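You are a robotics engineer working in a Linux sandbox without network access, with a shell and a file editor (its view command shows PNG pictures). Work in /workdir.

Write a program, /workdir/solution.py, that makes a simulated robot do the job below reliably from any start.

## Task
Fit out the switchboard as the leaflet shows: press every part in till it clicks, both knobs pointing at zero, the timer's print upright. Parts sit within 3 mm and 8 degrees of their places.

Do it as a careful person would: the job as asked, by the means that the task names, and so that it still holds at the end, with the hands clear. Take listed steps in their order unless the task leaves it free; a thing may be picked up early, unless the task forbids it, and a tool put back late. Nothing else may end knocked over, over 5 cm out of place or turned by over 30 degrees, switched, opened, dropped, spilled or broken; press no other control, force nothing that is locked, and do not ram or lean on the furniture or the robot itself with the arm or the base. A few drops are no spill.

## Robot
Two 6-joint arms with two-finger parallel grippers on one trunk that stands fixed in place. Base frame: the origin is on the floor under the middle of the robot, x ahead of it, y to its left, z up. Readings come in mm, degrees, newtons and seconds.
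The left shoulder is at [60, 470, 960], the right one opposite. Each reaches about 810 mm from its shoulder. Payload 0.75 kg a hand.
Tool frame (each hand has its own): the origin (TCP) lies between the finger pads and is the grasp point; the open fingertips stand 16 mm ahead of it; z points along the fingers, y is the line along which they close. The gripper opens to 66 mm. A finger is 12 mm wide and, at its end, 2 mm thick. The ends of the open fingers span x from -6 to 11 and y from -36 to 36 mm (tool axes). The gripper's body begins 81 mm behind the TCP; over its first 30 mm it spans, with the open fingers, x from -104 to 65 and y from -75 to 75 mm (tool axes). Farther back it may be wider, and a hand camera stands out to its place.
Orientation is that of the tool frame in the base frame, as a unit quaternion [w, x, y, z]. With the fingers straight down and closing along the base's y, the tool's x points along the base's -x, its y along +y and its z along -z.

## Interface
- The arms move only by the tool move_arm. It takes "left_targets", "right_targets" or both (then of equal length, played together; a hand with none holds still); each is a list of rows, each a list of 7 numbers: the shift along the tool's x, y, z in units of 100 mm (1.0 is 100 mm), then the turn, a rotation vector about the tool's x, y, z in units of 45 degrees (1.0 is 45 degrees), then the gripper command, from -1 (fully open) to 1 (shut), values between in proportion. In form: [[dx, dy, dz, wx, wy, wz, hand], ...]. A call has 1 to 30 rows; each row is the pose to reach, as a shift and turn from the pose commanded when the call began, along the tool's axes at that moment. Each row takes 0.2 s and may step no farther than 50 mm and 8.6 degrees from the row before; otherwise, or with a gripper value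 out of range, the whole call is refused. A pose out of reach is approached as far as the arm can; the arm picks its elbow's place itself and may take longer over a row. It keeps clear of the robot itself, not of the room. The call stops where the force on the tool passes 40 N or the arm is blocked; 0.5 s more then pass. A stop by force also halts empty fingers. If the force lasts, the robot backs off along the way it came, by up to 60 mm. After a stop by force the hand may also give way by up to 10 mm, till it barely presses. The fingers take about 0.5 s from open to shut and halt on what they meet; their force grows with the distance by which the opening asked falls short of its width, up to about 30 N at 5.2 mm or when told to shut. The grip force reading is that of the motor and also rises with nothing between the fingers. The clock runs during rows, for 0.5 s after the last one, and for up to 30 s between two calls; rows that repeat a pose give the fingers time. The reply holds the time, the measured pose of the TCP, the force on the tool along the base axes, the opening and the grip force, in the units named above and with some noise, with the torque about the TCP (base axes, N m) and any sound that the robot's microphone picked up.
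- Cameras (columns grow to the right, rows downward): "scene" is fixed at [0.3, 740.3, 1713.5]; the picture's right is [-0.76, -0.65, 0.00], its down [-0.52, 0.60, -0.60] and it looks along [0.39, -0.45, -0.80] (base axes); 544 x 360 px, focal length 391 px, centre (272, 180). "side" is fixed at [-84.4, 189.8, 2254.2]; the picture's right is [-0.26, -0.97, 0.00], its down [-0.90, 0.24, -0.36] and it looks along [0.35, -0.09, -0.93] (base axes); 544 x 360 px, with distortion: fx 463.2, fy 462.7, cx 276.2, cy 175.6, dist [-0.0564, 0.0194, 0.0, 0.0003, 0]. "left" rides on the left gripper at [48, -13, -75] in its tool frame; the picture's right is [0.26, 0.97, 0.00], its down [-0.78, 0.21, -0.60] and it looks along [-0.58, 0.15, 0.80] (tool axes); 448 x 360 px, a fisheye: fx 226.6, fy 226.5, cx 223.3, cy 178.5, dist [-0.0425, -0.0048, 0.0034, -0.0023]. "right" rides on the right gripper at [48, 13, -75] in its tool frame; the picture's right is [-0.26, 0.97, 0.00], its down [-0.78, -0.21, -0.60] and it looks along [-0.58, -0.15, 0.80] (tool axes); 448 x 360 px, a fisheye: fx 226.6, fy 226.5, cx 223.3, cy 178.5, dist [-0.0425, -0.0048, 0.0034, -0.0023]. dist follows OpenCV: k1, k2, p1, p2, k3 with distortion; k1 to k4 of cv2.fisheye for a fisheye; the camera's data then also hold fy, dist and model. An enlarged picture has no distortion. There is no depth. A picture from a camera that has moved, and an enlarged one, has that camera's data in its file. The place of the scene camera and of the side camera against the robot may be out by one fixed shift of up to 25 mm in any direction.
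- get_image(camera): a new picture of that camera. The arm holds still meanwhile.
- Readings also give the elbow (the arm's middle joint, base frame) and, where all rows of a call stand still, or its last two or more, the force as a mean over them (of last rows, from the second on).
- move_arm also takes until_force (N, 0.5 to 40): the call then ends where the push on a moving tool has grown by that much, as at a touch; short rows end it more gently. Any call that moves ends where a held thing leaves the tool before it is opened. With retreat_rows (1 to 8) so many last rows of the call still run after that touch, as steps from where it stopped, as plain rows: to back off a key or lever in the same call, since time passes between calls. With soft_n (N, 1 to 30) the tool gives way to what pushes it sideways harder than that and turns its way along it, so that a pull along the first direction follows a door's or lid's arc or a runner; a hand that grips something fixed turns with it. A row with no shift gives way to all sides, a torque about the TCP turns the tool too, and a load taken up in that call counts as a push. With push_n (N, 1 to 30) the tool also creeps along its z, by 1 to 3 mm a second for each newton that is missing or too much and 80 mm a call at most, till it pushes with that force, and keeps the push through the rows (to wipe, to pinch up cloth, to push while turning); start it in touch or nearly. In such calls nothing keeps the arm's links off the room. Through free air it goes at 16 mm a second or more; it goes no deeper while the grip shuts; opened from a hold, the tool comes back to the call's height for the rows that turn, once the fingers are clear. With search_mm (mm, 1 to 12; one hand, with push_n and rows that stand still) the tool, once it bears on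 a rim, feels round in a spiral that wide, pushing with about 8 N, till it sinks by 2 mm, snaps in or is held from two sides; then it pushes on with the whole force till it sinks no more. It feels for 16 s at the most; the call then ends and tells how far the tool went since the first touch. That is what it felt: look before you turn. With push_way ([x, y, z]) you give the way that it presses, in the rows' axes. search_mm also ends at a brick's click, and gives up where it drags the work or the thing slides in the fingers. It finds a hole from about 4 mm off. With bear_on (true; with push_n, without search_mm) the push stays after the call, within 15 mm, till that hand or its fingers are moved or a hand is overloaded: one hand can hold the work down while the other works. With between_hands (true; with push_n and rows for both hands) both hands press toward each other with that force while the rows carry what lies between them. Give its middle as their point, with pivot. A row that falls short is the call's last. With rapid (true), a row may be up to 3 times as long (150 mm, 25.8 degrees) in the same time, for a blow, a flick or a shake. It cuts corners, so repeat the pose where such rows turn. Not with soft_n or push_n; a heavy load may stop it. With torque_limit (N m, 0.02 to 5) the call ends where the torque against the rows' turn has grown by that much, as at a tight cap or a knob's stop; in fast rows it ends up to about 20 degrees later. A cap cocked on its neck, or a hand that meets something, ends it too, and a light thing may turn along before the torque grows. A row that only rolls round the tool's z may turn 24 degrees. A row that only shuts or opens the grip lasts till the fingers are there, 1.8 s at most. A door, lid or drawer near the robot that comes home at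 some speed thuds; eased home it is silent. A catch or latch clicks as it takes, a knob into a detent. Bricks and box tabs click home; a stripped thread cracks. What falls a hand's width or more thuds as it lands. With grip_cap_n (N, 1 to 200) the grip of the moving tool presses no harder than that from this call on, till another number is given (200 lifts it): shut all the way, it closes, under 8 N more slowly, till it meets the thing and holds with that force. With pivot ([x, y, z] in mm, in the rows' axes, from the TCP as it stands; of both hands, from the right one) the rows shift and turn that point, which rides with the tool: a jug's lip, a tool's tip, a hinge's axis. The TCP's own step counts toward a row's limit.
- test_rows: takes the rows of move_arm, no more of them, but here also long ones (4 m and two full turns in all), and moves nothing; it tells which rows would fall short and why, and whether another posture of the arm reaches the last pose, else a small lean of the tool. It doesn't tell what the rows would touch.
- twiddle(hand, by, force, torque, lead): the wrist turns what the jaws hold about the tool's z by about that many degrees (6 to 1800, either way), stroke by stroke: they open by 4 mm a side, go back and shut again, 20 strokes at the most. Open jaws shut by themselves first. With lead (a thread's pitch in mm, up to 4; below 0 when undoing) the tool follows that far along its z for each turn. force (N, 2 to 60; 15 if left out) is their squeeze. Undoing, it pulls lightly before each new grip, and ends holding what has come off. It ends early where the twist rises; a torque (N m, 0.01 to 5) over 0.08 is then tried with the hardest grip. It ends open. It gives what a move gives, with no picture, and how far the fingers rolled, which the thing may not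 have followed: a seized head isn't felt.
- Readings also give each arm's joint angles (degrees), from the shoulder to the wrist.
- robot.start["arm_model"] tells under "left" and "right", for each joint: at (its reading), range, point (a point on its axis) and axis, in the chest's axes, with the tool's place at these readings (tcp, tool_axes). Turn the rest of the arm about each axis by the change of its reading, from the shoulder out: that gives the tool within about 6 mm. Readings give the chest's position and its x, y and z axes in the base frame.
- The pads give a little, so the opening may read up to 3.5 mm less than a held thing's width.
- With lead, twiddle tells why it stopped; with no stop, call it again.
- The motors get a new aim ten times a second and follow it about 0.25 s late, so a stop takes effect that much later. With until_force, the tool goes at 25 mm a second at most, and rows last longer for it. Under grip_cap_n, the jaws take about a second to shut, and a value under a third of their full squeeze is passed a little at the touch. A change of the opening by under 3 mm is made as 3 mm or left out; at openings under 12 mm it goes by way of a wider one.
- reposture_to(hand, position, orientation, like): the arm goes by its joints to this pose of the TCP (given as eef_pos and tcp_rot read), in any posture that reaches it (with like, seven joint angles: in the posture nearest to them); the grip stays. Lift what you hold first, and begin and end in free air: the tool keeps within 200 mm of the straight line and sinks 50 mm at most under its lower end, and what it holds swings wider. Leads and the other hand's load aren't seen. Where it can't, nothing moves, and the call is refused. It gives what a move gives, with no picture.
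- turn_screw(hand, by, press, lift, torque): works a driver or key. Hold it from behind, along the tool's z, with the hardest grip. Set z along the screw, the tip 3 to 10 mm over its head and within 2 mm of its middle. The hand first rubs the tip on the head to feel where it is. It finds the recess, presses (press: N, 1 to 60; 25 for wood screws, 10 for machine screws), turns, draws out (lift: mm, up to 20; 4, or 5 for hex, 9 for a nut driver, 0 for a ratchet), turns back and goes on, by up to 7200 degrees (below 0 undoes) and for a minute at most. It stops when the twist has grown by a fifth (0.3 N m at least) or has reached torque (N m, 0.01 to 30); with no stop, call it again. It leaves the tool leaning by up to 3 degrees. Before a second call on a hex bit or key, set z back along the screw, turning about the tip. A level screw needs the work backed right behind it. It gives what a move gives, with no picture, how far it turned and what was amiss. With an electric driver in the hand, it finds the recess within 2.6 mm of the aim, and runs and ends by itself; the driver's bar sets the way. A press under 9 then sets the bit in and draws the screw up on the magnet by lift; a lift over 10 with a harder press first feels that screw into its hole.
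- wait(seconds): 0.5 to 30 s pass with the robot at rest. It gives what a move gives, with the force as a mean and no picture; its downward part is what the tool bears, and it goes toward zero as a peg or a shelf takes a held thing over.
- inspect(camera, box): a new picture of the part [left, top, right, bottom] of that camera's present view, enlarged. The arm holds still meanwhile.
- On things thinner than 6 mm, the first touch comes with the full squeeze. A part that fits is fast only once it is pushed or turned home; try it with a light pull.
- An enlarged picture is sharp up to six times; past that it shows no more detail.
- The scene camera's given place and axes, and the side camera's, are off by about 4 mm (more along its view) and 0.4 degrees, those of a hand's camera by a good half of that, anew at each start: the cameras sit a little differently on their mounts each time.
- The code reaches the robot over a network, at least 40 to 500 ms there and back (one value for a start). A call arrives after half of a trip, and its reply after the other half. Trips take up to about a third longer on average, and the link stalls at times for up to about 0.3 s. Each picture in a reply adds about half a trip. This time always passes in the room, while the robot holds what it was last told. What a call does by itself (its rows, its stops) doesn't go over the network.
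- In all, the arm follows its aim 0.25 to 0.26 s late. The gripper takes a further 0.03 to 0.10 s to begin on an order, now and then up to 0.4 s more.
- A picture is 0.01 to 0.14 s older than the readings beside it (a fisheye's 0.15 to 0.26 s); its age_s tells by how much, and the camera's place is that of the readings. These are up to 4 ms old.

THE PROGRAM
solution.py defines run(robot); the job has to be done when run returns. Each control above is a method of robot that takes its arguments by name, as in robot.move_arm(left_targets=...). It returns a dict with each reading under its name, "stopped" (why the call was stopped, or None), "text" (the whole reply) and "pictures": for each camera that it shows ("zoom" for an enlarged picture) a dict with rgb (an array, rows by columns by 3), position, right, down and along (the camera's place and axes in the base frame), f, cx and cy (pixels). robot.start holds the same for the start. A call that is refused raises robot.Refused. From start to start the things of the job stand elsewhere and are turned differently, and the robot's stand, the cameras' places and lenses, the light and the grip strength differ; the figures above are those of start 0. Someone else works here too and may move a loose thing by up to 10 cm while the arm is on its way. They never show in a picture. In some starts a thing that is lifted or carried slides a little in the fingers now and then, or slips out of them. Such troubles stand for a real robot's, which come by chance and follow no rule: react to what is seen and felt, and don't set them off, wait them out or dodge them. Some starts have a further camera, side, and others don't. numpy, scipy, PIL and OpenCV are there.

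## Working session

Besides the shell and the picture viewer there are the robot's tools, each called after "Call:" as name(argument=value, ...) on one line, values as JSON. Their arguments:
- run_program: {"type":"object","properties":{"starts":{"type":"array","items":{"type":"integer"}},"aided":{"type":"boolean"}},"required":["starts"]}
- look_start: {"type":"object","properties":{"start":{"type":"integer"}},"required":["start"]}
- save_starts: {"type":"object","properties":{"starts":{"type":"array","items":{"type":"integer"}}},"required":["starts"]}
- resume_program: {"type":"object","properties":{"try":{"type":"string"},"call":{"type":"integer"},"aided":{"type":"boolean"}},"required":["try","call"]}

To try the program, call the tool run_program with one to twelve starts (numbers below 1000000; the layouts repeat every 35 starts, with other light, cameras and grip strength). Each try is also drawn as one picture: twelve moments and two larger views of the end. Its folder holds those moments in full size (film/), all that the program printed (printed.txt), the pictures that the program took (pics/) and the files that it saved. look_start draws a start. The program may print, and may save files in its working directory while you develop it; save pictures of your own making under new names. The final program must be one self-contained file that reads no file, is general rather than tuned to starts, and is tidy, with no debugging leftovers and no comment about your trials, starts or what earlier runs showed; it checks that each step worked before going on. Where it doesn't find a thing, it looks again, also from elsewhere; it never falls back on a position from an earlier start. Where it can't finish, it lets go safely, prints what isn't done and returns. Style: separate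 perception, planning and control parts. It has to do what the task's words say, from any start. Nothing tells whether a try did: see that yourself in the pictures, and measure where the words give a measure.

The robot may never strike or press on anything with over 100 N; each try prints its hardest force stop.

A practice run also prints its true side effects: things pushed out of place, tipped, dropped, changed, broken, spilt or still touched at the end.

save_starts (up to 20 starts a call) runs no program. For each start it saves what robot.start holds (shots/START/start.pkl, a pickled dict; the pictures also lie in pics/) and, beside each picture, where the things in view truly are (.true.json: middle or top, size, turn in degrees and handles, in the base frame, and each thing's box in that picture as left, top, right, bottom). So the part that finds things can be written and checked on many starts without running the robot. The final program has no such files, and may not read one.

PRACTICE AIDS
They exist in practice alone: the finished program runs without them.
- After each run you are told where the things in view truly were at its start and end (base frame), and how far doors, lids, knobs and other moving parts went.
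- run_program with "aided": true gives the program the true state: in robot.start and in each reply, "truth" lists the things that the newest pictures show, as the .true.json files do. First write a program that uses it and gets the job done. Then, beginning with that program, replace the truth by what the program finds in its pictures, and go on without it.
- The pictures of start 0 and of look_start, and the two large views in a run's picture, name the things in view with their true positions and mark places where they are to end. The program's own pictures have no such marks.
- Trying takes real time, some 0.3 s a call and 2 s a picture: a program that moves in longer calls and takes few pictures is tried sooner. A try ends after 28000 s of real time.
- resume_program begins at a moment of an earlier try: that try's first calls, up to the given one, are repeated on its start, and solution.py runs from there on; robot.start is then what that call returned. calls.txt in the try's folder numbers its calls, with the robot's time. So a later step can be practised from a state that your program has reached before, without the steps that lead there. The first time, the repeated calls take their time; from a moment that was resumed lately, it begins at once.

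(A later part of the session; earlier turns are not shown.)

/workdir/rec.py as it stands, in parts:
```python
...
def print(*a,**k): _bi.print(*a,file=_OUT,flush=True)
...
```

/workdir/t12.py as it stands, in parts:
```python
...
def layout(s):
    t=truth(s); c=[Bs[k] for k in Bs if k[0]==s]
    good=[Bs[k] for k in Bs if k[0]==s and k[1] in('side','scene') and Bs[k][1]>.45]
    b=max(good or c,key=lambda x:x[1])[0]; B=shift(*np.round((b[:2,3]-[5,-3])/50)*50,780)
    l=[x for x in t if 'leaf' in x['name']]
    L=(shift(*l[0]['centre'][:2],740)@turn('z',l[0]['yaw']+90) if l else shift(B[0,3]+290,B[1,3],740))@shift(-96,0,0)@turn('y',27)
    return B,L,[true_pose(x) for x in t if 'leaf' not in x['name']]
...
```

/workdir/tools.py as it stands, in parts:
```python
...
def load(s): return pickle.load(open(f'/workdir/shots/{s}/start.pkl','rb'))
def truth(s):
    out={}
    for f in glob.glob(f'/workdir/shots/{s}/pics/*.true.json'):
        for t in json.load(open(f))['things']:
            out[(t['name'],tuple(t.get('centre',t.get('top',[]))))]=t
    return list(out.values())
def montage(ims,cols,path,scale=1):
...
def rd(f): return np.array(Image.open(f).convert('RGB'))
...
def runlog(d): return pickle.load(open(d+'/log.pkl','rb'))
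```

```bash
cd /workdir && cat exp_lib.py exp4.py rec.py dev.py tools.py
```

```text
def kind_of(n): return [k for k in KINDS if k.name in n.replace('lamp ','')][0]
def true_pose(t):
    k=kind_of(t['name'])
    if t['tilt']>45: A=turn('z',t['yaw']+(90 if k is TIMER else 270))@turn('x',-90)
    else: A=turn('z',t['yaw']+90)
    return k,resting(k,*t['centre'][:2],A)
def leaflet_things(T):
    return [(Shape([((0,0,z+12.5),(2,420,25),.1) for z in range(0,297,25)]),T)]
def draw(view,shape,seen_at,im=None,s=1,covered=None,col=None):
    if im is None: im=cv2.resize((255*(view.rgb/255)**.7).astype(np.uint8),None,fx=s,fy=s,interpolation=cv2.INTER_CUBIC)
    m=EdgeMatch(view,shape,seen_at,3,covered)
    if m.count:
        near=(m.strength*np.exp(-.5*m.offset**2)).max(1)
        for uv,n in zip(m.uv,near):
            cv2.circle(im,tuple(np.round(((uv+.5)*s-.5)*16).astype(int)),12,col or ((0,255,0) if n>.4 else (255,0,0)),-1,cv2.LINE_AA,4)
    return im
_N=[0]
def save(name,sight,*things):
    im=None
    for sh,T in things: im=draw(sight[0],sh,inverse(sight[1])@T,im,covered=sight[2])
    _N[0]+=1; cv2.imwrite('d%03d_%s.png'%(_N[0],name),(sight[0].rgb if im is None else im)[...,::-1])
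def setup(robot):
    np.set_printoptions(precision=2,suppress=True,linewidth=200)
    arms={s:Arm(robot,s) for s in SIDES}; rng=np.random.default_rng(0)
    a=arms['right']; v=View(robot.start['pictures']['right'])
    T,su,sp=search_board(v,v.pose,finger_cover(a.given_mount,66),4)
    cal=Calibration({s:arms[s].linkage for s in SIDES},{s:arms[s].given_mount for s in SIDES},T)
    for a in arms.values(): a.calibration=cal
    cal.add('right',arms['right'].q,inverse(v.pose)@T,sp)
    park={s:arms[s].linkage.solve(shift(250,g*650,1020)@turn('z',g*40)@DOWN) for s,g in (('left',1),('right',-1))}
    for s in SIDES: arms[s].reset(park[s]); arms[s].park=park[s]; arms[s].lens=View(robot.start['pictures'][s])
    for s,g in (('left',1),('right',-1)):
        a=arms[s]; B=cal.board(); first=s=='left'; n=0
        while n<7:
            tl=B@shift(rng.uniform(-90,0),g*rng.uniform(30,170),rng.uniform(100,170))@turn('x',-g*rng.uniform(0,45))@turn('y',rng.uniform(-20,10))@turn('z',rng.uniform(-100,100))@DOWN
            q=a.joints_for(tl)
            if np.isnan(q).any() or q[2]<30 or abs(q[3])>90 or abs(q[5])>160 or q[4]<20: continue
            cam=tl@cal.mount(s); d=apply(inverse(cam),B[:3,3]); 
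            if d[1]>0.2*d[2] or unit(d)[2]<.75: continue
            n+=1; a.play([q,q]); sight=a.look()
            if first: T,su,sp=search_board(*sight,4); first=False
            else: T,su,sp=fit_shape([sight],BOARD,cal.board(),(8,8,8,2,2,2),(14,9,5,3,2))
            if su>.5: cal.add(s,a.q,inverse(sight[1])@T,sp)
        a.play([a.aim-[0,12,0,0,0,0],park[s]])
    return arms,cal
def zoom(a,point,radius):
    c=apply(inverse(a.tool@a.calibration.mount(a.side)),[point]); u=a.lens.pixels(c)[0]; w=226*radius/np.linalg.norm(c)
    return a.look([max(u[0]-w,0),max(u[1]-w,0),min(u[0]+w,448),min(u[1]+w,360)])
def say(a,tag):
    print(tag,'op %.1f'%a.opening,'F',a.force,[l[:60] for l in a.reply['text'].split('\n') if not l.startswith(('left','right','time','chest','stops so'))])
def plan_direct(P,cal,kind,seat,p,others):
    B=cal.board(); L=shift(B[0,3]+290-96,B[1,3],740)@turn('y',27)
    terr=Terrain([(BOARD,B)]+leaflet_things(L)+[(k.shape,T) for k,T in others])
    picks=P.options(kind,[p[1]],terr,True)
    puts=P.options(kind,[B@seat@turn('z',a) for a in range(0,360,kind.period or 15)],terr,False)
    best={}
    for c,side,g,goal in puts: best.setdefault((side,g),(c,goal))
    d=sorted([(c+best[side,g][0],side,g,best[side,g][1]) for c,side,g,_ in picks if (side,g) in best],key=lambda x:x[0])
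    return d[0] if d else None
def do_pick(a,kind,T,g):
    a.grip=1-2*g.wide/66
    a.play([a.aim-[0,12,0,0,0,0],a.joints_for(shift(0,0,45)@T@g.tool)-[0,16,0,0,0,0]])
    tl=shift(0,0,45)@T@g.tool; way=a.way_down(tl); q=a.joints_for(tl); a.play([q-a.lag(q,way)]*2)
    s=zoom(a,apply(T,kind.middle),kind.radius+20)
    fits=[fit_shape([s],kind.shape,shift(*o,0)@T,(6,6,6,1,3,1) if not kind.round else (6,6,1.5,.5,.5,10),(36,24,14,8,5,3)) for o in [(0,0),(7,0),(-7,0),(0,7),(0,-7)]]
    T2,su,sp=max(fits,key=lambda f:f[1]); print('see',round(su,2),pose_step(inverse(T)@T2),'z %.1f'%(T2[2,3]-T[2,3])); T=T2
    a.play([a.joints_for(shift(0,0,z)@T@g.tool)-a.lag(q,way) for z in (32,24,20,20)]); e=(a.tool-shift(0,0,20)@T@g.tool)[:3,3]
    a.servo(shift(0,0,20)@T@g.tool,1.5); bias=a.q-a.aim; bias[1]=min(bias[1],a.lag(q,way)[1]+.2); e2=(a.tool-shift(0,0,20)@T@g.tool)[:3,3]
    a.play([a.joints_for(shift(0,0,z)@T@g.tool)-bias for z in (14,8,4,2,1,1)]); e3=(a.tool-T@g.tool)[:3,3]; a.servo(T@g.tool,1.5,3)
    print('at pick',e,e2,e3,(a.tool-T@g.tool)[:3,3])
    a.set_opening(0); G=inverse(a.tool)@T
    a.play([a.joints_for(shift(0,0,z)@a.tool)-a.lag(q,-way) for z in (5,15,45,45)],20)
    s=zoom(a,apply(a.tool@G,kind.middle),kind.radius+12)
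    T2,su,sp=fit_shape([s],kind.shape,a.tool@G,(3,3,3,5,3,3),(24,14,8,5,3))
    print('held %.1f'%a.opening,round(su,2),pose_step(inverse(a.tool@G)@T2)); return inverse(a.tool)@T2
def measure(a,kind,G,B,name=None,slack=(1,1,1,3,1,1)):
    def cover(s):
        H=inverse(s[1])@a.tool@G; eye=inverse(H)[:3,3]
        return s[0],s[1],lambda X:s[2](X)|kind.shape.hides(eye,apply(inverse(H),X),2)
    f=a.look(); s=zoom(a,apply(a.tool@G,kind.middle-[0,0,8]),kind.radius+18)
    T2,su,sp=fit_shape([s],kind.shape,a.tool@G,slack,(14,8,5,3)); d=pose_step(inverse(a.tool@G)@T2); G=inverse(a.tool)@T2
    B2,su2,sp=fit_shape([cover(f),cover(s)],BOARD,B,(3,3,3,1,1,1),(8,5,3,2))
    if name: save(name,s,(kind.shape,T2),(BOARD,B2))
    return G,B2,d,su,su2
def run(robot):
    arms,cal=setup(robot); P=Planner(arms); truth=robot.start['truth']; rng=np.random.default_rng(0)
    parts=[true_pose(x) for x in truth if 'leaf' not in x['name']]; done=[]; last=None; seen=set()
    for kind,seat in SEATS[:5]:
        if kind in seen: continue
        opts=[(plan_direct(P,cal,kind,seat,p,[x for x in parts if x is not p]+done),p) for p in parts if p[0] is kind]
        opts=[o for o in opts if o[0]]
        if not opts: print('skip',kind.name); continue
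        (c,side,g,goal),p=min(opts,key=lambda o:o[0][0]); seen.add(kind)
        a=arms[side]; B=cal.board(); inboard=inverse(B)@goal; parts=[x for x in parts if x is not p]
        print('=====',kind.name,side,'%.1f'%c,'tool z',g.tool[:3,2],'x',g.tool[:3,0])
        if last and last is not a: last.play([last.aim-[0,12,0,0,0,0],last.park])
        last=a; G=do_pick(a,kind,p[1],g)
        tl=shift(0,0,kind.plug+40)@goal@inverse(G)
        a.play([a.aim-[0,12,0,0,0,0],a.joints_for(tl)-[0,9,0,0,0,0],a.joints_for(tl)],30)
        def tip(): return apply(a.tool@G,[0,0,kind.bottom])
        def miss(): return tip()-apply(mouth,[0,0,kind.bottom])
        def at(x,y,z): return a.joints_for(shift(x,y,z)@mouth@inverse(G))
        for trial in range(10):
            mode=('peck','rub','search')[trial%3] if trial<9 else 'rub'
            mouth=shift(0,0,kind.plug)@B@inboard; way=a.way_down(mouth@inverse(G)); q=at(0,0,0)
            a.play([at(0,0,z)-a.lag(q,way) for z in (12,7,7)],20)
            G,B,d,su,su2=measure(a,kind,G,B,'hover' if trial==0 else None); mouth=shift(0,0,kind.plug)@B@inboard
            print(mode,'slid',d,'%.2f %.2f'%(su,su2))
            a.servo(shift(0,0,3)@mouth@inverse(G),1.0,4); log=[miss()]
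            if mode=='search':
                ax=(inverse(a.linkage.forward(a.aim))[:3,:3]@[0,0,-1]).tolist()
                a.send([a.aim]*2,push_n=6,push_way=ax,search_mm=3); say(a,'   '); log.append(miss()); a.aim=a.q-a.lag(a.q,way*[0,1,0,0,0,0])
            else:
                for k in range(6):
                    bias=a.q-a.aim; bias[1]=a.lag(q,way)[1]
                    if mode=='peck' or k==0:
                        m=miss(); a.play([at(0,0,z)-bias for z in (0,-2,-4.5,-4.5)]); log.append(miss())
                        if miss()[2]<-2.2: break
                        if mode=='peck':
                            a.play([at(0,0,4)-a.lag(q,-way)]*2); a.servo(shift(0,0,3)@mouth@inverse(G),1.0,3)
                        centre=np.zeros(2)
                    else:
                        m=miss(); r=1.5+.3*k; down=a.bearing(tip(),3.5)-a.lag(q,way*[0,1,0,0,0,0])
                        a.play([at(centre[0]+r*np.cos(t),centre[1]+r*np.sin(t),m[2])+down for t in np.arange(8)*np.pi/3+k]+[at(*centre,m[2])+down]*1); log.append(miss()); centre-=.5*miss()[:2]
                        if miss()[2]<-2.2: break
            print('    ',*[x.round(1) for x in log],'F',a.force)
            if trial<9:
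                t0=a.tool; a.play([a.joints_for(shift(0,0,z)@t0)-a.lag(q,-way) for z in (2,6,12,25,25)],20); a.reset(at(*rng.normal(size=2)*4,20)-a.lag(q,-way))
        for f in (4,8,12,16,20,24,28,32):
            m=miss(); ok=a.play([at(0,0,m[2]-1.5)+a.bearing(tip(),f)-a.lag(q,way*[0,1,0,0,0,0])]*3); say(a,' push %d %s'%(f,miss()))
            if not ok or 'snap' in a.reply['text']: break
        a.play([a.q-a.lag(a.q,0)]*2); a.set_opening(g.loose); t0=a.tool
        a.play([a.joints_for(shift(0,0,z)@t0)-a.lag(q,-way) for z in (5,15,45,45)],20); a.reset(a.q-a.lag(a.q,0))
        f=a.look(); s=zoom(a,apply(goal,kind.middle),kind.radius+18)
        B2,su,sp=fit_shape([f],BOARD,B,(3,3,3,1,1,1),(8,5,3,2))
        T2,su,sp=fit_shape([s],kind.shape,B2@inboard,(2,2,4,2,2,2),(24,14,8,5,3)); save('end',s,(kind.shape,T2),(BOARD,B2)); print('end',round(su,2),pose_step(inverse(B2@inboard)@T2))
        done.append((kind,goal))

import pickle as _pk, time as _time
class _Rec:
    def __init__(s,r): s._r=r; s.start=r.start; s.Refused=r.Refused; s.log=[]
    def __getattr__(s,n):
        def f(**k):
            try: r=getattr(s._r,n)(**k)
            except s.Refused as e:
                s.log.append((n,'refused',k,str(e),0)); raise
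            s.log.append((n,_TAG[0],k,r,0)); return r
        return f
_TAG=['']; _D=[]
_run=run
import builtins as _bi
_OUT=open('out.txt','w')
def print(*a,**k): _bi.print(*a,file=_OUT,flush=True)
def run(robot):
    R=_Rec(robot)
    try: _run(R)
    finally: _pk.dump((R.start,R.log),open('log.pkl','wb')); _pk.dump(_D,open('D.pkl','wb'))
import sys; sys.path.insert(0,'/workdir')
from tools import *
np.set_printoptions(precision=2,suppress=True,linewidth=200)
for f in ('a_geom','b_shape','c_view','d_models','e_find','f_kin','g_plan'): exec(open(f'/workdir/src/{f}.py').read())
def draw(view,shape,seen_at,im=None,s=2,covered=None,col=None):
    if im is None: im=cv2.resize((255*(view.rgb/255)**.7).astype(np.uint8),None,fx=s,fy=s,interpolation=cv2.INTER_CUBIC)
    m=EdgeMatch(view,shape,seen_at,3,covered)
    if m.count:
        near=(m.strength*np.exp(-.5*m.offset**2)).max(1)
        for uv,n in zip(m.uv,near):
            cv2.circle(im,tuple(np.round(((uv+.5)*s-.5)*16).astype(int)),16,col or ((0,255,0) if n>.4 else (255,0,0)),-1,cv2.LINE_AA,4)
    return im
from probe_lib import qR
from scipy.spatial import ConvexHull
def finger_cover(cam_in_tool,opening,grow=3):
    hulls=[]
    for s in(-1,1):
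        V=[(x,s*(opening/2+y),z) for z,xs,ys in ((16,(-2.5,7.5),(0,1.5)),(-39,(-17.5,22.5),(3,25)),(-56,(-24,33),(4,27)),(-85,(-24,33),(4,27))) for x in xs for y in ys]
        hulls.append(ConvexHull(V).equations)
    eye=cam_in_tool[:3,3]
    def cov(P):
        ray=apply(cam_in_tool,P)-eye; out=(apply(cam_in_tool,P)[:,2]<-70)
        for E in hulls:
            d=ray@E[:,:3].T; t=-(E[:,:3]@eye+E[:,3]-grow)/np.where(abs(d)<1e-9,1e-9,d)
            near=np.where(d<0,t,-1).max(1); far=np.where(d>0,t,9).min(1)
            out|=(near<far)&(near<1)&(far>0)
        return out
    return cov
def tool(r,h): return pose(r[h+'_eef_pos'],qR(r[h+'_tcp_rot']))
class Frozen(Shape):
    counts=None; k=0
    def _n(s,n):
        if Frozen.counts is None: return n
        if Frozen.k>=len(Frozen.counts): Frozen.counts.append(n)
        Frozen.k+=1; return Frozen.counts[Frozen.k-1]
    def _along(s,half):
        n=s._n(len(Shape._along(s,half))); return ((np.arange(n)+.5)/n*2-1)[:,None]*half
    def _round(s,r):
        n=s._n(len(Shape._round(s,r))); a=(np.arange(n)+.5)/n*2*np.pi; return np.c_[np.cos(a),np.sin(a),0*a]
    def outline(s,eye):
        Frozen.k=s.k0; return Shape.outline(s,eye)
    def __init__(s,*a,**k):
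        Frozen.k=0; Shape.__init__(s,*a,**k); s.k0=Frozen.k
def bundle(make,P,free,groups,reach=3,iters=4,slack=(20,20,20,5,5,5),psig=3.):
    """groups: list of dict(T=pose, sights=[(view,cam,covered)])"""
    P=dict(P)
    for it in range(iters):
        Frozen.counts=[]; S=make(P); S.outline(np.array([0,0,500.]))
        Sd=[make({**P,k:P[k]+.02}) for k in free]
        n=len(free); H=np.eye(n)/psig**2; g=np.zeros(n); back=[]; sup=[]
        for G in groups:
            G['T'],s,_=fit_shape(G['sights'],S,G['T'],G.get('slack',slack),reaches=(reach,2)); G['s']=s
            if s<G.get('min',.4): continue
            sup.append(s)
            A=np.zeros((6+n,6+n)); A[:6,:6]=np.diag(1/np.array(G.get('slack',slack),float)**2); b=np.zeros(6+n)
            for v,cam,cov in G['sights']:
                m=EdgeMatch(v,S,inverse(cam)@G['T'],reach+1,cov)
                if not m.count: continue
                eye=inverse(m.seen_at)[:3,3]
                J=np.c_[m.slope,np.stack([((m._pixels(s_.outline(eye)[0][m.index])-m.uv)*m.normal).sum(1)/.02 for s_ in Sd],1)]
                J=np.where(abs(J)>60,0,J)
                o,w=m.pull(np.zeros(6),reach/2.5)
                A+=(J.T*w)@J; b+=(J.T*w)@o
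            K=A[6:,:6]@np.linalg.inv(A[:6,:6]); H+=A[6:,6:]-K@A[:6,6:]; g+=b[6:]-K@b[:6]
        d=np.linalg.solve(H,g)
        for k,x in zip(free,d): P[k]=P[k]+1.3*float(x)
        print(it,len(sup),'/',len(groups),'support %.3f'%np.mean(sup),'max step %.2f'%abs(d).max(),flush=True)
    Frozen.counts=None
    return P,dict(zip(free,np.sqrt(np.diag(np.linalg.inv(H)))))
def fmt(P): return ' '.join(f'{k}={v:.2f}' for k,v in P.items())
import pickle, json, numpy as np, cv2, glob, os
from PIL import Image
def load(s): return pickle.load(open(f'/workdir/shots/{s}/start.pkl','rb'))
def truth(s):
    out={}
    for f in glob.glob(f'/workdir/shots/{s}/pics/*.true.json'):
        for t in json.load(open(f))['things']:
            out[(t['name'],tuple(t.get('centre',t.get('top',[]))))]=t
    return list(out.values())
def montage(ims,cols,path,scale=1):
    h=max(i.shape[0] for i in ims); w=max(i.shape[1] for i in ims)
    rows=(len(ims)+cols-1)//cols
    M=np.zeros((rows*h,cols*w,3),np.uint8)
    for k,i in enumerate(ims):
        if i.ndim==2: i=np.dstack([i]*3)
        M[k//cols*h:k//cols*h+i.shape[0],k%cols*w:k%cols*w+i.shape[1]]=i
    if scale!=1: M=cv2.resize(M,None,fx=scale,fy=scale,interpolation=cv2.INTER_CUBIC if scale>1 else cv2.INTER_AREA)
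    Image.fromarray(M).save(path)
def lastrun(k=1): return sorted(glob.glob('/workdir/runs/*'),key=lambda x:int(os.path.basename(x).split('_')[0]))[-k]
def rd(f): return np.array(Image.open(f).convert('RGB'))
def runpics(d,pat='*',skip0=True): return [f for f in sorted(glob.glob(f'{d}/pics/{pat}.png')) if not(skip0 and os.path.basename(f).startswith('000'))]
def runlog(d): return pickle.load(open(d+'/log.pkl','rb'))
```

```bash
cd /workdir && python3 -c "
from tools import *
ims=[rd(f'start0/pics/000_{c}.png') for c in ('scene','side','left','right')]
montage(ims,2,'v/s0.png',1.5)
print(json.dumps(truth(3),indent=0)[:2500])
"; cat t12.py; ls runs; ls runs/016_start27; cat runs/016_start27/out.txt | tail -60
```

```text
[
{
"name": "porcelain fuse",
"centre": [
657.0,
327.0,
752.0
],
"size": [
24.0,
58.0,
40.0
],
"yaw": -161.0,
"tilt": 90,
"foot_top_z": [
740.0,
764.0
],
"box": [
245,
209,
267,
223
]
},
{
"name": "porcelain fuse",
"centre": [
382.0,
146.0,
752.0
],
"size": [
24.0,
58.0,
40.0
],
"yaw": -157.0,
"tilt": 90,
"foot_top_z": [
740.0,
764.0
],
"box": [
198,
96,
230,
122
]
},
{
"name": "small fuse",
"centre": [
498.0,
258.0,
750.0
],
"size": [
20.0,
44.0,
40.0
],
"yaw": 144.0,
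"tilt": 90,
"foot_top_z": [
740.0,
760.0
],
"box": [
241,
157,
262,
176
]
},
{
"name": "relay",
"centre": [
304.0,
-151.0,
751.0
],
"size": [
23.0,
30.0,
44.0
],
"yaw": 161.0,
"tilt": 91,
"foot_top_z": [
739.0,
763.0
],
"box": [
61,
37,
88,
71
]
},
{
"name": "relay",
"centre": [
327.0,
-316.0,
751.0
],
"size": [
23.0,
30.0,
44.0
],
"yaw": -138.0,
"tilt": 91,
"foot_top_z": [
739.0,
763.0
],
"box": [
9,
50,
38,
87
]
},
{
"name": "timer",
"centre": [
388.0,
-402.0,
762.0
],
"size": [
45.0,
45.0,
56.0
],
"yaw": -140.0,
"tilt": 90,
"foot_top_z": [
740.0,
785.0
],
"box": [
-11,
74,
20,
117
]
},
{
"name": "red lamp lens",
"centre": [
558.0,
224.0,
750.0
],
"size": [
23.0,
23.0,
20.0
],
"yaw": 97.0,
"tilt": 0,
"foot_top_z": [
740.0,
760.0
],
"box": [
225,
177,
234,
189
]
},
{
"name": "yellow lamp lens",
"centre": [
369.0,
318.0,
750.0
],
"size": [
23.0,
23.0,
20.0
],
"yaw": 30.0,
"tilt": 0,
"foot_top_z": [
740.0,
760.0
],
"box": [
291,
116,
304,
129
]
},
{
"name": "green lamp lens",
"centre": [
539.0,
175.0,
750.0
],
"size": [
23.0,
23.0,
20.0
],
"yaw": -61.0,
"tilt": 0,
"foot_top_z": [
740.0,
760.0
],
"box": [
206,
168,
216,
180
]
},
{
"name": "heat knob",
"centre": [
400.0,
-328.0,
750.0
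],
"size": [
28.0,
28.0,
20.0
],
"yaw": -140.0,
"tilt": 0,
"foot_top_z": [
740.0,
760.0
],
"box": [
14,
87,
29,
106
]
},
{
"name": "heat knob",
"centre": [
543.0,
-302.0,
750.0
],
"size": [
28.0,
28.0,
20.0
],
"yaw": -142.0,
"tilt": 0,
"foot_top_z": [
740.0,
760.0
]
}
]
from dev import *
import time
Bs=pickle.load(open('boards.pkl','rb'))
class FA:
    def __init__(s,side,st): s.linkage=Linkage(st['arm_model'][side],np.array([0,0,st['chest position'][2]]))
    def joints_for(s,t): return s.linkage.solve(t)
def kind_of(n): return [k for k in KINDS if k.name in n.replace('lamp ','')][0]
def true_pose(t):
    k=kind_of(t['name'])
    if t['tilt']>45: A=turn('z',t['yaw']+(90 if k is TIMER else 270))@turn('x',-90)
    else: A=turn('z',t['yaw']+90)
    return k,resting(k,*t['centre'][:2],A)
def leaflet_things(T):
    return [(Shape([((0,0,z+12.5),(2,420,25),.1) for z in range(0,297,25)]),T)]
def layout(s):
    t=truth(s); c=[Bs[k] for k in Bs if k[0]==s]
    good=[Bs[k] for k in Bs if k[0]==s and k[1] in('side','scene') and Bs[k][1]>.45]
    b=max(good or c,key=lambda x:x[1])[0]; B=shift(*np.round((b[:2,3]-[5,-3])/50)*50,780)
    l=[x for x in t if 'leaf' in x['name']]
    L=(shift(*l[0]['centre'][:2],740)@turn('z',l[0]['yaw']+90) if l else shift(B[0,3]+290,B[1,3],740))@shift(-96,0,0)@turn('y',27)
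    return B,L,[true_pose(x) for x in t if 'leaf' not in x['name']]
if __name__=='__main__':
  for s in range(35):
    st=load(s); P=Planner({d:FA(d,st) for d in SIDES}); B,L,parts=layout(s); out=[]; done=[]; t0=time.time()
    for kind,seat in SEATS:
        p=[p for p in parts if p[0] is kind][0]; parts=[x for x in parts if x is not p]
        terr=Terrain([(BOARD,B)]+leaflet_things(L)+[(k.shape,T) for k,T in parts+done])
        picks=P.options(kind,[p[1]],terr,True)
        goals=[B@seat@turn('z',a) for a in range(0,360,kind.period or 15)]
        puts=P.options(kind,goals,terr,False)
        best={}
        for c,side,g,_ in puts: best.setdefault((side,g),c)
        d=[(c+best[side,g],side) for c,side,g,_ in picks if (side,g) in best]
        out.append('%4.1f%s'%(min(d)[0],min(d)[1][0]) if d else '%2s>%-2s'%(''.join(sorted({x[1][0] for x in picks})),''.join(sorted({x[1][0] for x in puts}))))
        done.append((kind,B@seat))
    print('%2d'%s,np.round(B[:2,3]),*out,'%.1fs'%(time.time()-t0),flush=True)
002_start1
004_start4
005_start4
006_start25
006_start3
006_start8
007_start3
007_start8
008_start8
009_start8
010_start3
010_start8
011_start25
011_start8
012_start27
013_start27
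014_start27
015_start27
015_start4
016_start24
016_start27
D.pkl
calls.txt
d001_hover.png
d002_end.png
d003_hover.png
d004_end.png
film
film.png
log.pkl
out.txt
pics
printed.txt
solution.py
rub slid [ 0.07  0.    0.04  0.06 -0.2  -0.16] 0.71 0.67
     [ 0.1 -0.2  3. ] [ 0.6 -0.1 -1.9] [ 0.3  0.6 -3.9] F [ 3.2 -1.1  5.2]
search slid [-0.02  0.02 -0.07  0.1  -0.02 -0.05] 0.73 0.67
STOPPED stopped in row 2 (left hand): it sank and bears again, or is held from two sides; the comm
    op 57.2 F [-0.6  1.   3.3] ['the left tool went since the first touch: [0.4, 0.3, -3.7]', 'stopped in row 2 (left hand): it sank and bears again, or is']
     [0.2 0.4 2.8] [ 0.4  0.  -7. ] F [-0.6  1.   3.3]
peck slid [-0.02 -0.01  0.06  0.12  0.15  0.12] 0.73 0.68
     [0.8 0.6 2.9] [ 0.4 -0.1 -2.2] F [-15.    5.8   5.2]
rub slid [-0.09 -0.06  0.03 -0.15  0.27  0.09] 0.72 0.67
     [0.9 0.8 3. ] [ 0.   0.1 -1.3] [ 0.4  0.8 -4.2] F [ 5.1 -0.6  5. ]
search slid [ 0.06  0.47  0.04  2.9  -0.01 -0.2 ] 0.71 0.68
STOPPED stopped in row 2 (left hand): it sank and bears again, or is held from two sides; the comm
    op 57.2 F [-2.1  0.3  0.5] ['the left tool went since the first touch: [-4.1, 2.4, -7.7]', 'stopped in row 2 (left hand): it sank and bears again, or is']
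     [-1.9  0.8  0.8] [ 0.8 -0.7 -6.8] F [-2.1  0.3  0.5]
rub slid [ 0.07 -0.4   0.56 -1.58 -0.77 -0.07] 0.71 0.68
     [-0.3  1.7  0.9] [ 0.6 -0.6 -1.9] [ 0.4  0.5 -3.4] F [-5.7  1.7  6.6]
 push 4 [ 0.5   0.69 -4.63] op 57.2 F [-9.3  4.   9.1] []
 push 8 [ 0.47  0.62 -6.95] op 57.2 F [-1.   0.7  9.3] []
 push 12 [ 0.78  0.45 -8.  ] op 57.2 F [-3.9  2.6 16.4] []
 push 16 [ 0.81  0.39 -9.03] op 57.2 F [-1.7  2.  20. ] []
 push 20 [  1.13   0.8  -10.34] op 57.2 F [-1.8  2.5 25.3] []
 push 24 [  1.23   0.8  -10.34] op 57.2 F [-9.2  5.2 28.9] []
 push 28 [  1.33   0.8  -10.44] op 57.2 F [-4.5  4.2 33.4] []
 push 32 [  1.3    0.77 -10.52] op 57.2 F [-11.9   5.9  36. ] []
end 0.72 [-0.02 -0.7   2.2   0.01 -0.09  0.08]
skip small fuse
===== relay right 2.4 tool z [-0.    0.77 -0.64] x [-0.    0.64  0.77]
see 0.84 [ 8.18  0.79 -3.03 -0.85  0.25  0.19] z -0.8
at pick [-1.12 -2.48  0.43] [ 0.66 -0.26  0.16] [-0.24  0.86  3.73] [-0.94  0.43 -0.55]
held 27.8 0.96 [-0.29 -0.99 -0.7  -0.42  0.31  0.18]
peck slid [ 0.15  0.01 -0.15 -0.08 -0.29 -0.08] 0.91 0.70
     [-0.1 -0.9  0.2] [-0.1 -0.8 -0.8] [-0.1  1.2 -0.1] [-0.3 -0.1 -0.3] [1.9 0.5 0.2] [-0.1  0.3 -1.1] [-1.   0.9 -0.1] F [5.7 1.9 2.1]
rub slid [ 0.36 -0.54 -0.71 -0.45 -0.51 -0.02] 0.86 0.69
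     [-0.3 -0.1  2.9] [-0.4  1.2  0.1] [-0.1  1.3  0.1] [-0.2 -0.3 -1.7] [-0.1  0.  -2.4] F [2.6 1.2 7.9]
search slid [-0.09 -0.01 -0.29 -0.33 -0.04 -0.06] 0.86 0.70
    op 27.8 F [-2.5 -2.5 11.9] ['the right tool went since the first touch: [-0.6, 0.9, -5.3]']
     [-0.2  0.6  2.4] [ 0.1  3.1 -5.9] F [-2.5 -2.5 11.9]
peck slid [ 0.22  2.07  0.    4.42 -0.78  0.18] 0.86 0.70
     [-0.1  0.5  3. ] [-1.3  2.4 -0.6] [-0.7  2.2 -0.4] [-0.3  1.8 -0.7] [ 4.  -0.2 -0.1] [-0.4 -0.  -2.1] [ 2.6 -0.  -0.2] F [-8.1 -4.9  0.7]
rub slid [-0.29 -0.32  0.14 -0.32  0.75 -0.26] 0.89 0.67
     [-0.8 -0.4  0.4] [-0.5  0.9 -0.5] [-0.6  0.5 -2.1] [-0.4  0.4 -2.7] F [-11.2  -5.2   8.6]
search slid [ 0.15 -0.02 -0.13 -0.   -0.23  0.05] 0.92 0.68
    op 27.8 F [11.8  8.7  8.3] ['the right tool went since the first touch: [0.1, 1.8, -1.4]']
     [-0.5 -0.6  1.5] [ 7.4  7.2 -1.1] F [11.8  8.7  8.3]
peck slid [-0.47 -1.56  0.67 -3.49  0.96  0.13] 0.88 0.68
     [ 0.4 -0.9  3. ] [-0.1  0.5 -1.8] [ 2.1  1.  -0.5] [-0.3  1.  -1.1] [-1.  -0.2 -0.6] [-1.   0.5 -1. ] [ 1.2 -0.3 -0.2] F [-12.8  -6.1   2.1]
rub slid [ 0.12 -0.3  -0.38 -0.24 -0.02  0.11] 0.92 0.70
     [-0.3 -1.4  1.6] [0.  1.3 0.1] [ 0.1  0.8 -2.5] F [7.7 3.2 4.8]
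search slid [-0.33 -0.08 -0.28 -0.2   0.65 -0.19] 0.89 0.69
    op 27.8 F [3.7 0.5 8.6] ['the right tool went since the first touch: [0.0, 4.6, -0.9]']
     [ 0.1 -0.1  3.3] [ 7.  10.2 -0.2] F [3.7 0.5 8.6]
rub slid [ 0.13 -1.38  0.52 -3.3  -0.35  0.08] 0.83 0.69
     [ 0.2 -0.1  2.6] [-0.9  0.5 -1.4] [-0.4  0.5 -2.5] F [-1.5 -1.2  8.7]
 push 4 [-0.43  0.55 -2.64] op 27.8 F [-3.3 -1.9  8.2] []
 push 8 [-0.3   0.62 -2.99] op 27.8 F [ 4.6  1.3 11.2] []
 push 12 [-0.17  0.67 -3.99] op 27.8 F [ 2.2  1.6 14.9] []
 push 16 [-0.19  0.88 -4.98] op 27.8 F [-3.4 -2.3 18.7] []
 push 20 [-0.08  0.97 -5.75] op 27.8 F [-2.3 -1.3 23.1] []
 push 24 [-0.29  0.48 -9.44] op 27.8 F [-13.   -4.6  24.1] ['heard: snap']
end 0.78 [ 0.58  0.04  0.22 -0.   -0.51  0.32]
```

View /workdir/v/s0.png

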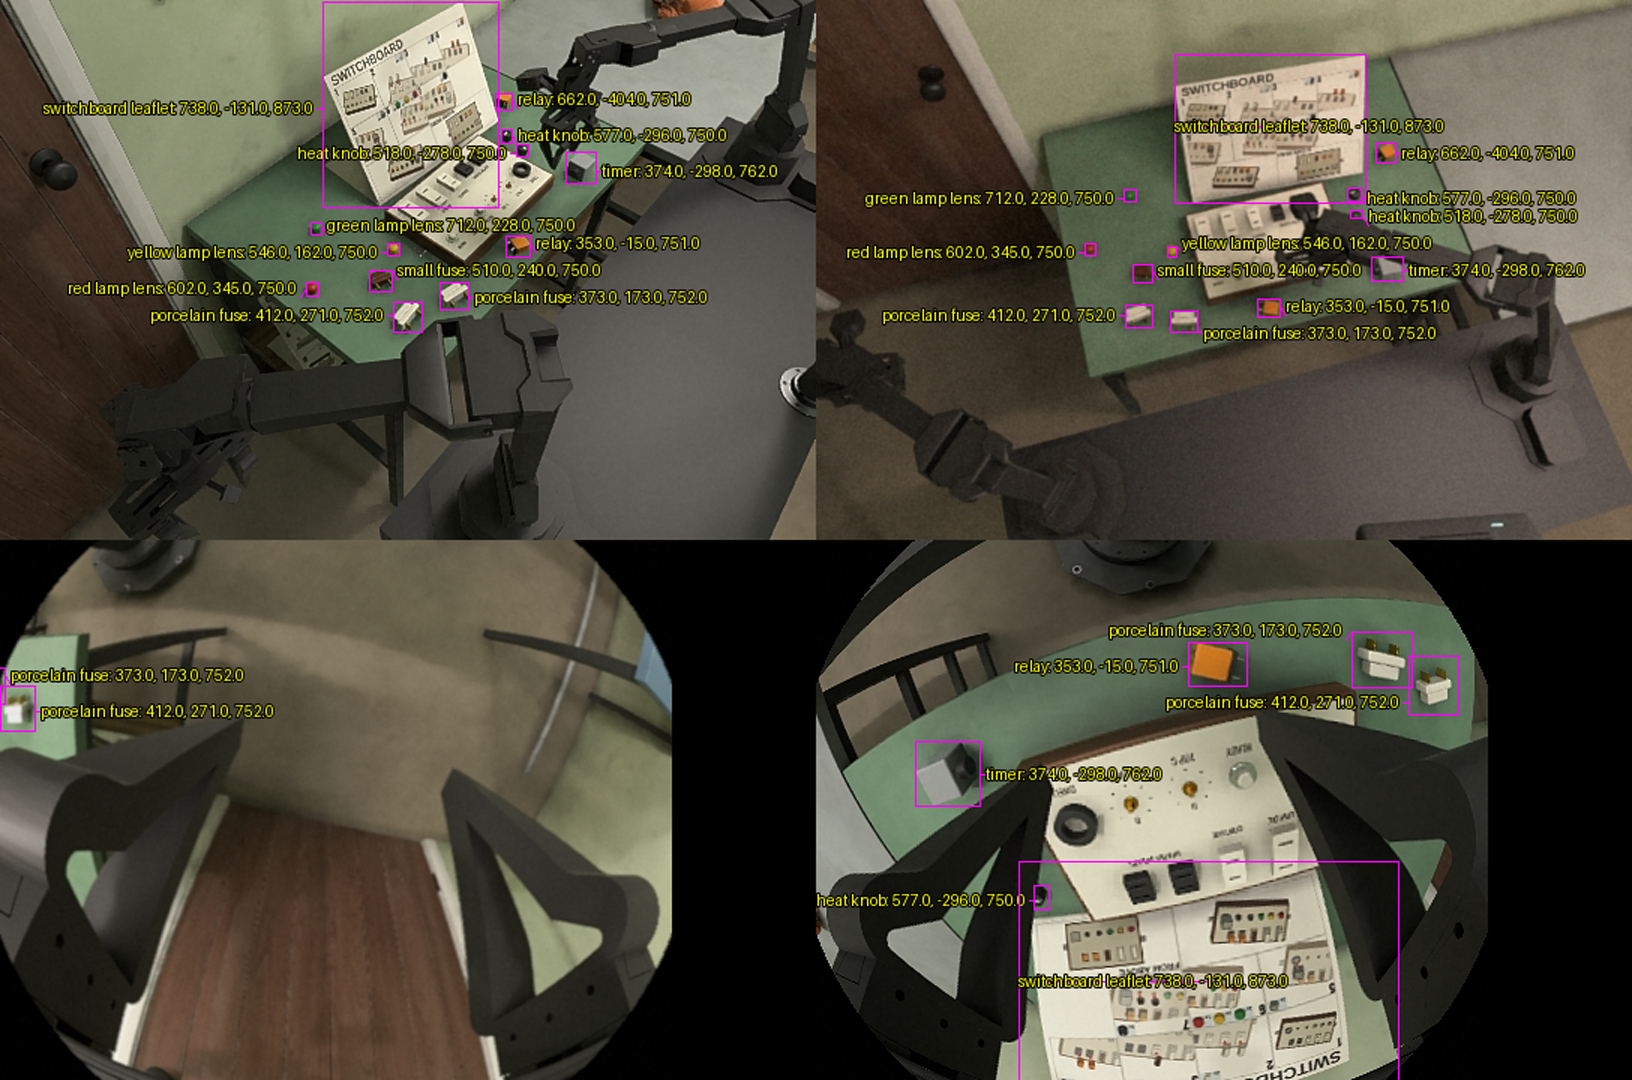

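```bash
cd /workdir && df -h . | tail -1 && du -sh runs && python3 -c "
from dev import *
st,log=runlog('runs/016_start27')
print({(n,list(r['pictures'].values())[0]['rgb'].shape,str(k.get('box'))) for n,_,k,r,_ in log if n in('inspect','get_image')}.__repr__()[:900])
print([ (k,v) for k,v in list(log[-1][3]['pictures'].values())[0].items() if k!='rgb'])
print(log[-1][3].keys())
Bs=pickle.load(open('boards.pkl','rb'))
from t12 import layout
print([tuple(layout(s)[0][:2,3].astype(int).tolist()) for s in range(35)])
print([len(layout(s)[2]) for s in range(35)])
ims=[load(s)['pictures']['scene']['rgb'] for s in range(35)]
montage(ims,6,'v/all_scene.png',.55)
"; tail -30 runs/016_start24/out.txt
```

```text
/dev/vda        252G  2.2G   79G   3% /
732M	runs
{('inspect', (448, 448, 3), '[114, 40, 325, 251]'), ('inspect', (448, 448, 3), '[140, 73, 325, 257]'), ('inspect', (448, 448, 3), '[141, 69, 325, 253]'), ('inspect', (448, 448, 3), '[121, 0, 295, 170]'), ('inspect', (448, 448, 3), '[141, 72, 326, 256]'), ('inspect', (448, 448, 3), '[139, 70, 325, 256]'), ('inspect', (448, 448, 3), '[140, 72, 325, 257]'), ('inspect', (448, 448, 3), '[113, 39, 327, 253]'), ('inspect', (448, 448, 3), '[140, 71, 325, 256]'), ('inspect', (448, 448, 3), '[133, 87, 291, 245]'), ('inspect', (448, 448, 3), '[141, 71, 326, 256]'), ('get_image', (360, 448, 3), 'None'), ('inspect', (448, 448, 3), '[142, 68, 317, 243]'), ('inspect', (448, 448, 3), '[122, 39, 324, 240]'), ('inspect', (448, 448, 3), '[141, 70, 325, 254]'), ('inspect', (448, 448, 3), '[139, 0, 328, 169]'), ('inspect', (448, 448, 3), '[113, 38, 327, 252]'), ('inspect', (448, 448, 3), '[114, 39, 325, 251]
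[('position', array([575.3, -96.1, 958.3])), ('right', array([ 0.97, -0.16, -0.16])), ('down', array([-0.21, -0.92, -0.33])), ('along', array([-0.09,  0.36, -0.93])), ('f', 629.2), ('cx', 165.4), ('cy', 213.6), ('age_s', 0.185)]
dict_keys(['stopped', 'text', '2.78 times; it has an f, cx and cy of its own', 'truth', 'pictures'])
[(500, -50), (450, 50), (450, 50), (450, -50), (450, 50), (500, 0), (450, -50), (450, -150), (450, -50), (500, 0), (500, -100), (450, -50), (400, 0), (450, -150), (550, -100), (500, -150), (400, 0), (450, -50), (500, 0), (450, 50), (450, -50), (450, 50), (450, -50), (500, 100), (450, 50), (450, 50), (450, 50), (500, 0), (450, 150), (450, -50), (450, -100), (450, -50), (400, 100), (450, -150), (500, 0)]
[11, 11, 11, 11, 11, 11, 11, 11, 11, 11, 11, 11, 11, 11, 11, 11, 11, 11, 11, 11, 11, 11, 11, 11, 11, 11, 11, 11, 11, 11, 11, 11, 11, 11, 11]
     [-0.4 -0.3  2.4] [ 0.4  0.5 -0.4] [3.  0.7 0.7] [0.7 1.3 0.8] [ 0.9  0.3 -0.2] [ 0.7 -0.9 -1. ] [ 2.4 -0.5  0.7] F [-8.1 -4.6  1.7]
rub slid [-0.3  -0.63 -0.5  -0.94  0.66 -0.28] 0.89 0.75
     [-0.2 -0.3  3.8] [ 0.8  0.1 -0.4] [ 0.7 -0.2 -1.4] [ 0.9 -0.2 -2.2] F [ 0.  -1.8  7.3]
search slid [-0.03  0.03 -0.23 -0.23 -0.02  0.08] 0.88 0.77
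    op 27.7 F [ 8.3  3.6 10.7] ['the right tool went since the first touch: [-1.3, -2.5, -3.2']
     [-0.1 -1.   2.6] [ 0.1 -0.8 -3.8] F [ 8.3  3.6 10.7]
peck slid [ 0.07  0.41  0.01  2.15 -0.73  0.42] 0.41 0.77
     [ 0.4 -1.   3. ] [-0.2  2.   0. ] [-1.   0.6 -0.5] [ 1.3 -0.4  1.1] [-1.   0.8 -0.5] [-0.7 -2.4 -0.9] [ 0.   0.5 -0.3] F [ 6.1  4.9 -4.1]
rub slid [-0.07 -0.28  0.47 -0.18  0.14 -0.06] 0.39 0.76
     [ 0.4 -0.2  2.4] [1.  0.4 1.9] [1.5 0.5 1.8] [ 0.7 -0.2  1.8] [ 0.  -1.9 -0.3] [ 0.1 -0.2 -0.1] [ 0.1 -0.6 -0.4] F [ 0.  -0.6  6.6]
search slid [ 0.04 -1.68  0.48 -2.98  0.05 -0.2 ] 0.54 0.76
    op 27.9 F [-0.8  1.3  6.6] ['the right tool went since the first touch: [-0.6, -0.6, -1.0']
     [0.4 0.1 3.1] [ 0.5  1.4 -0.8] F [-0.8  1.3  6.6]
peck slid [ 0.26  2.72 -0.13  3.89 -0.08 -0.07] 0.50 0.75
     [-0.1 -0.6  2.8] [ 1.5 -0.2 -0.3] [ 1.1 -0.1 -0.3] [ 1.2  0.  -0.3] [ 0.2  1.1 -0.2] [ 0.6 -2.  -0.4] [3.2 1.6 1.4] F [-10.7  -7.8   2.8]
rub slid [ 0.06  1.96 -0.12  3.83 -0.15 -0.  ] 0.92 0.75
     [ 1.4 -2.3  1.3] [-0.5  2.  -0.1] [ 0.2  1.9 -0.3] [ 0.1  0.7 -0.3] [ 0.4 -1.1 -2.3] F [-2.2 -2.2  6.1]
search slid [ 0.04  0.11  0.21  0.5  -0.15 -0.09] 0.92 0.71
STOPPED stopped in row 2 (right hand): it sank and bears again, or is held from two sides; the com
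    op 27.7 F [9.5 4.4 3.4] ['the right tool went since the first touch: [0.6, 0.0, -2.8]', 'stopped in row 2 (right hand): it sank and bears again, or i']
     [0.8 0.1 2.5] [ 0.7  1.  -2.6] F [9.5 4.4 3.4]
rub slid [-0.04 -0.87  0.13 -1.75  0.15 -0.14] 0.93 0.73
     [-0.3 -0.4  2.1] [ 0.6 -0.5 -1.4] [ 0.8 -0.1 -2.4] F [1.7 1.7 7.1]
 push 4 [ 0.78  0.1  -2.43] op 27.7 F [-0.8 -2.4  8.9] []
 push 8 [ 0.82 -0.02 -2.52] op 27.7 F [-8.7 -6.4 11. ] []
 push 12 [ 0.68  0.26 -3.47] op 27.7 F [ 1.1 -0.5 16.2] []
 push 16 [ 1.03  0.05 -4.4 ] op 27.7 F [ 7.3  4.2 18.7] []
 push 20 [ 1.05 -0.07 -4.93] op 27.7 F [ 3.1  1.9 21. ] []
 push 24 [ 0.83 -0.47 -8.71] op 27.7 F [ 0.4  0.9 24.8] ['heard: snap']
end 0.83 [ 0.66 -0.52  0.09  0.25  0.1  -0.  ]
```

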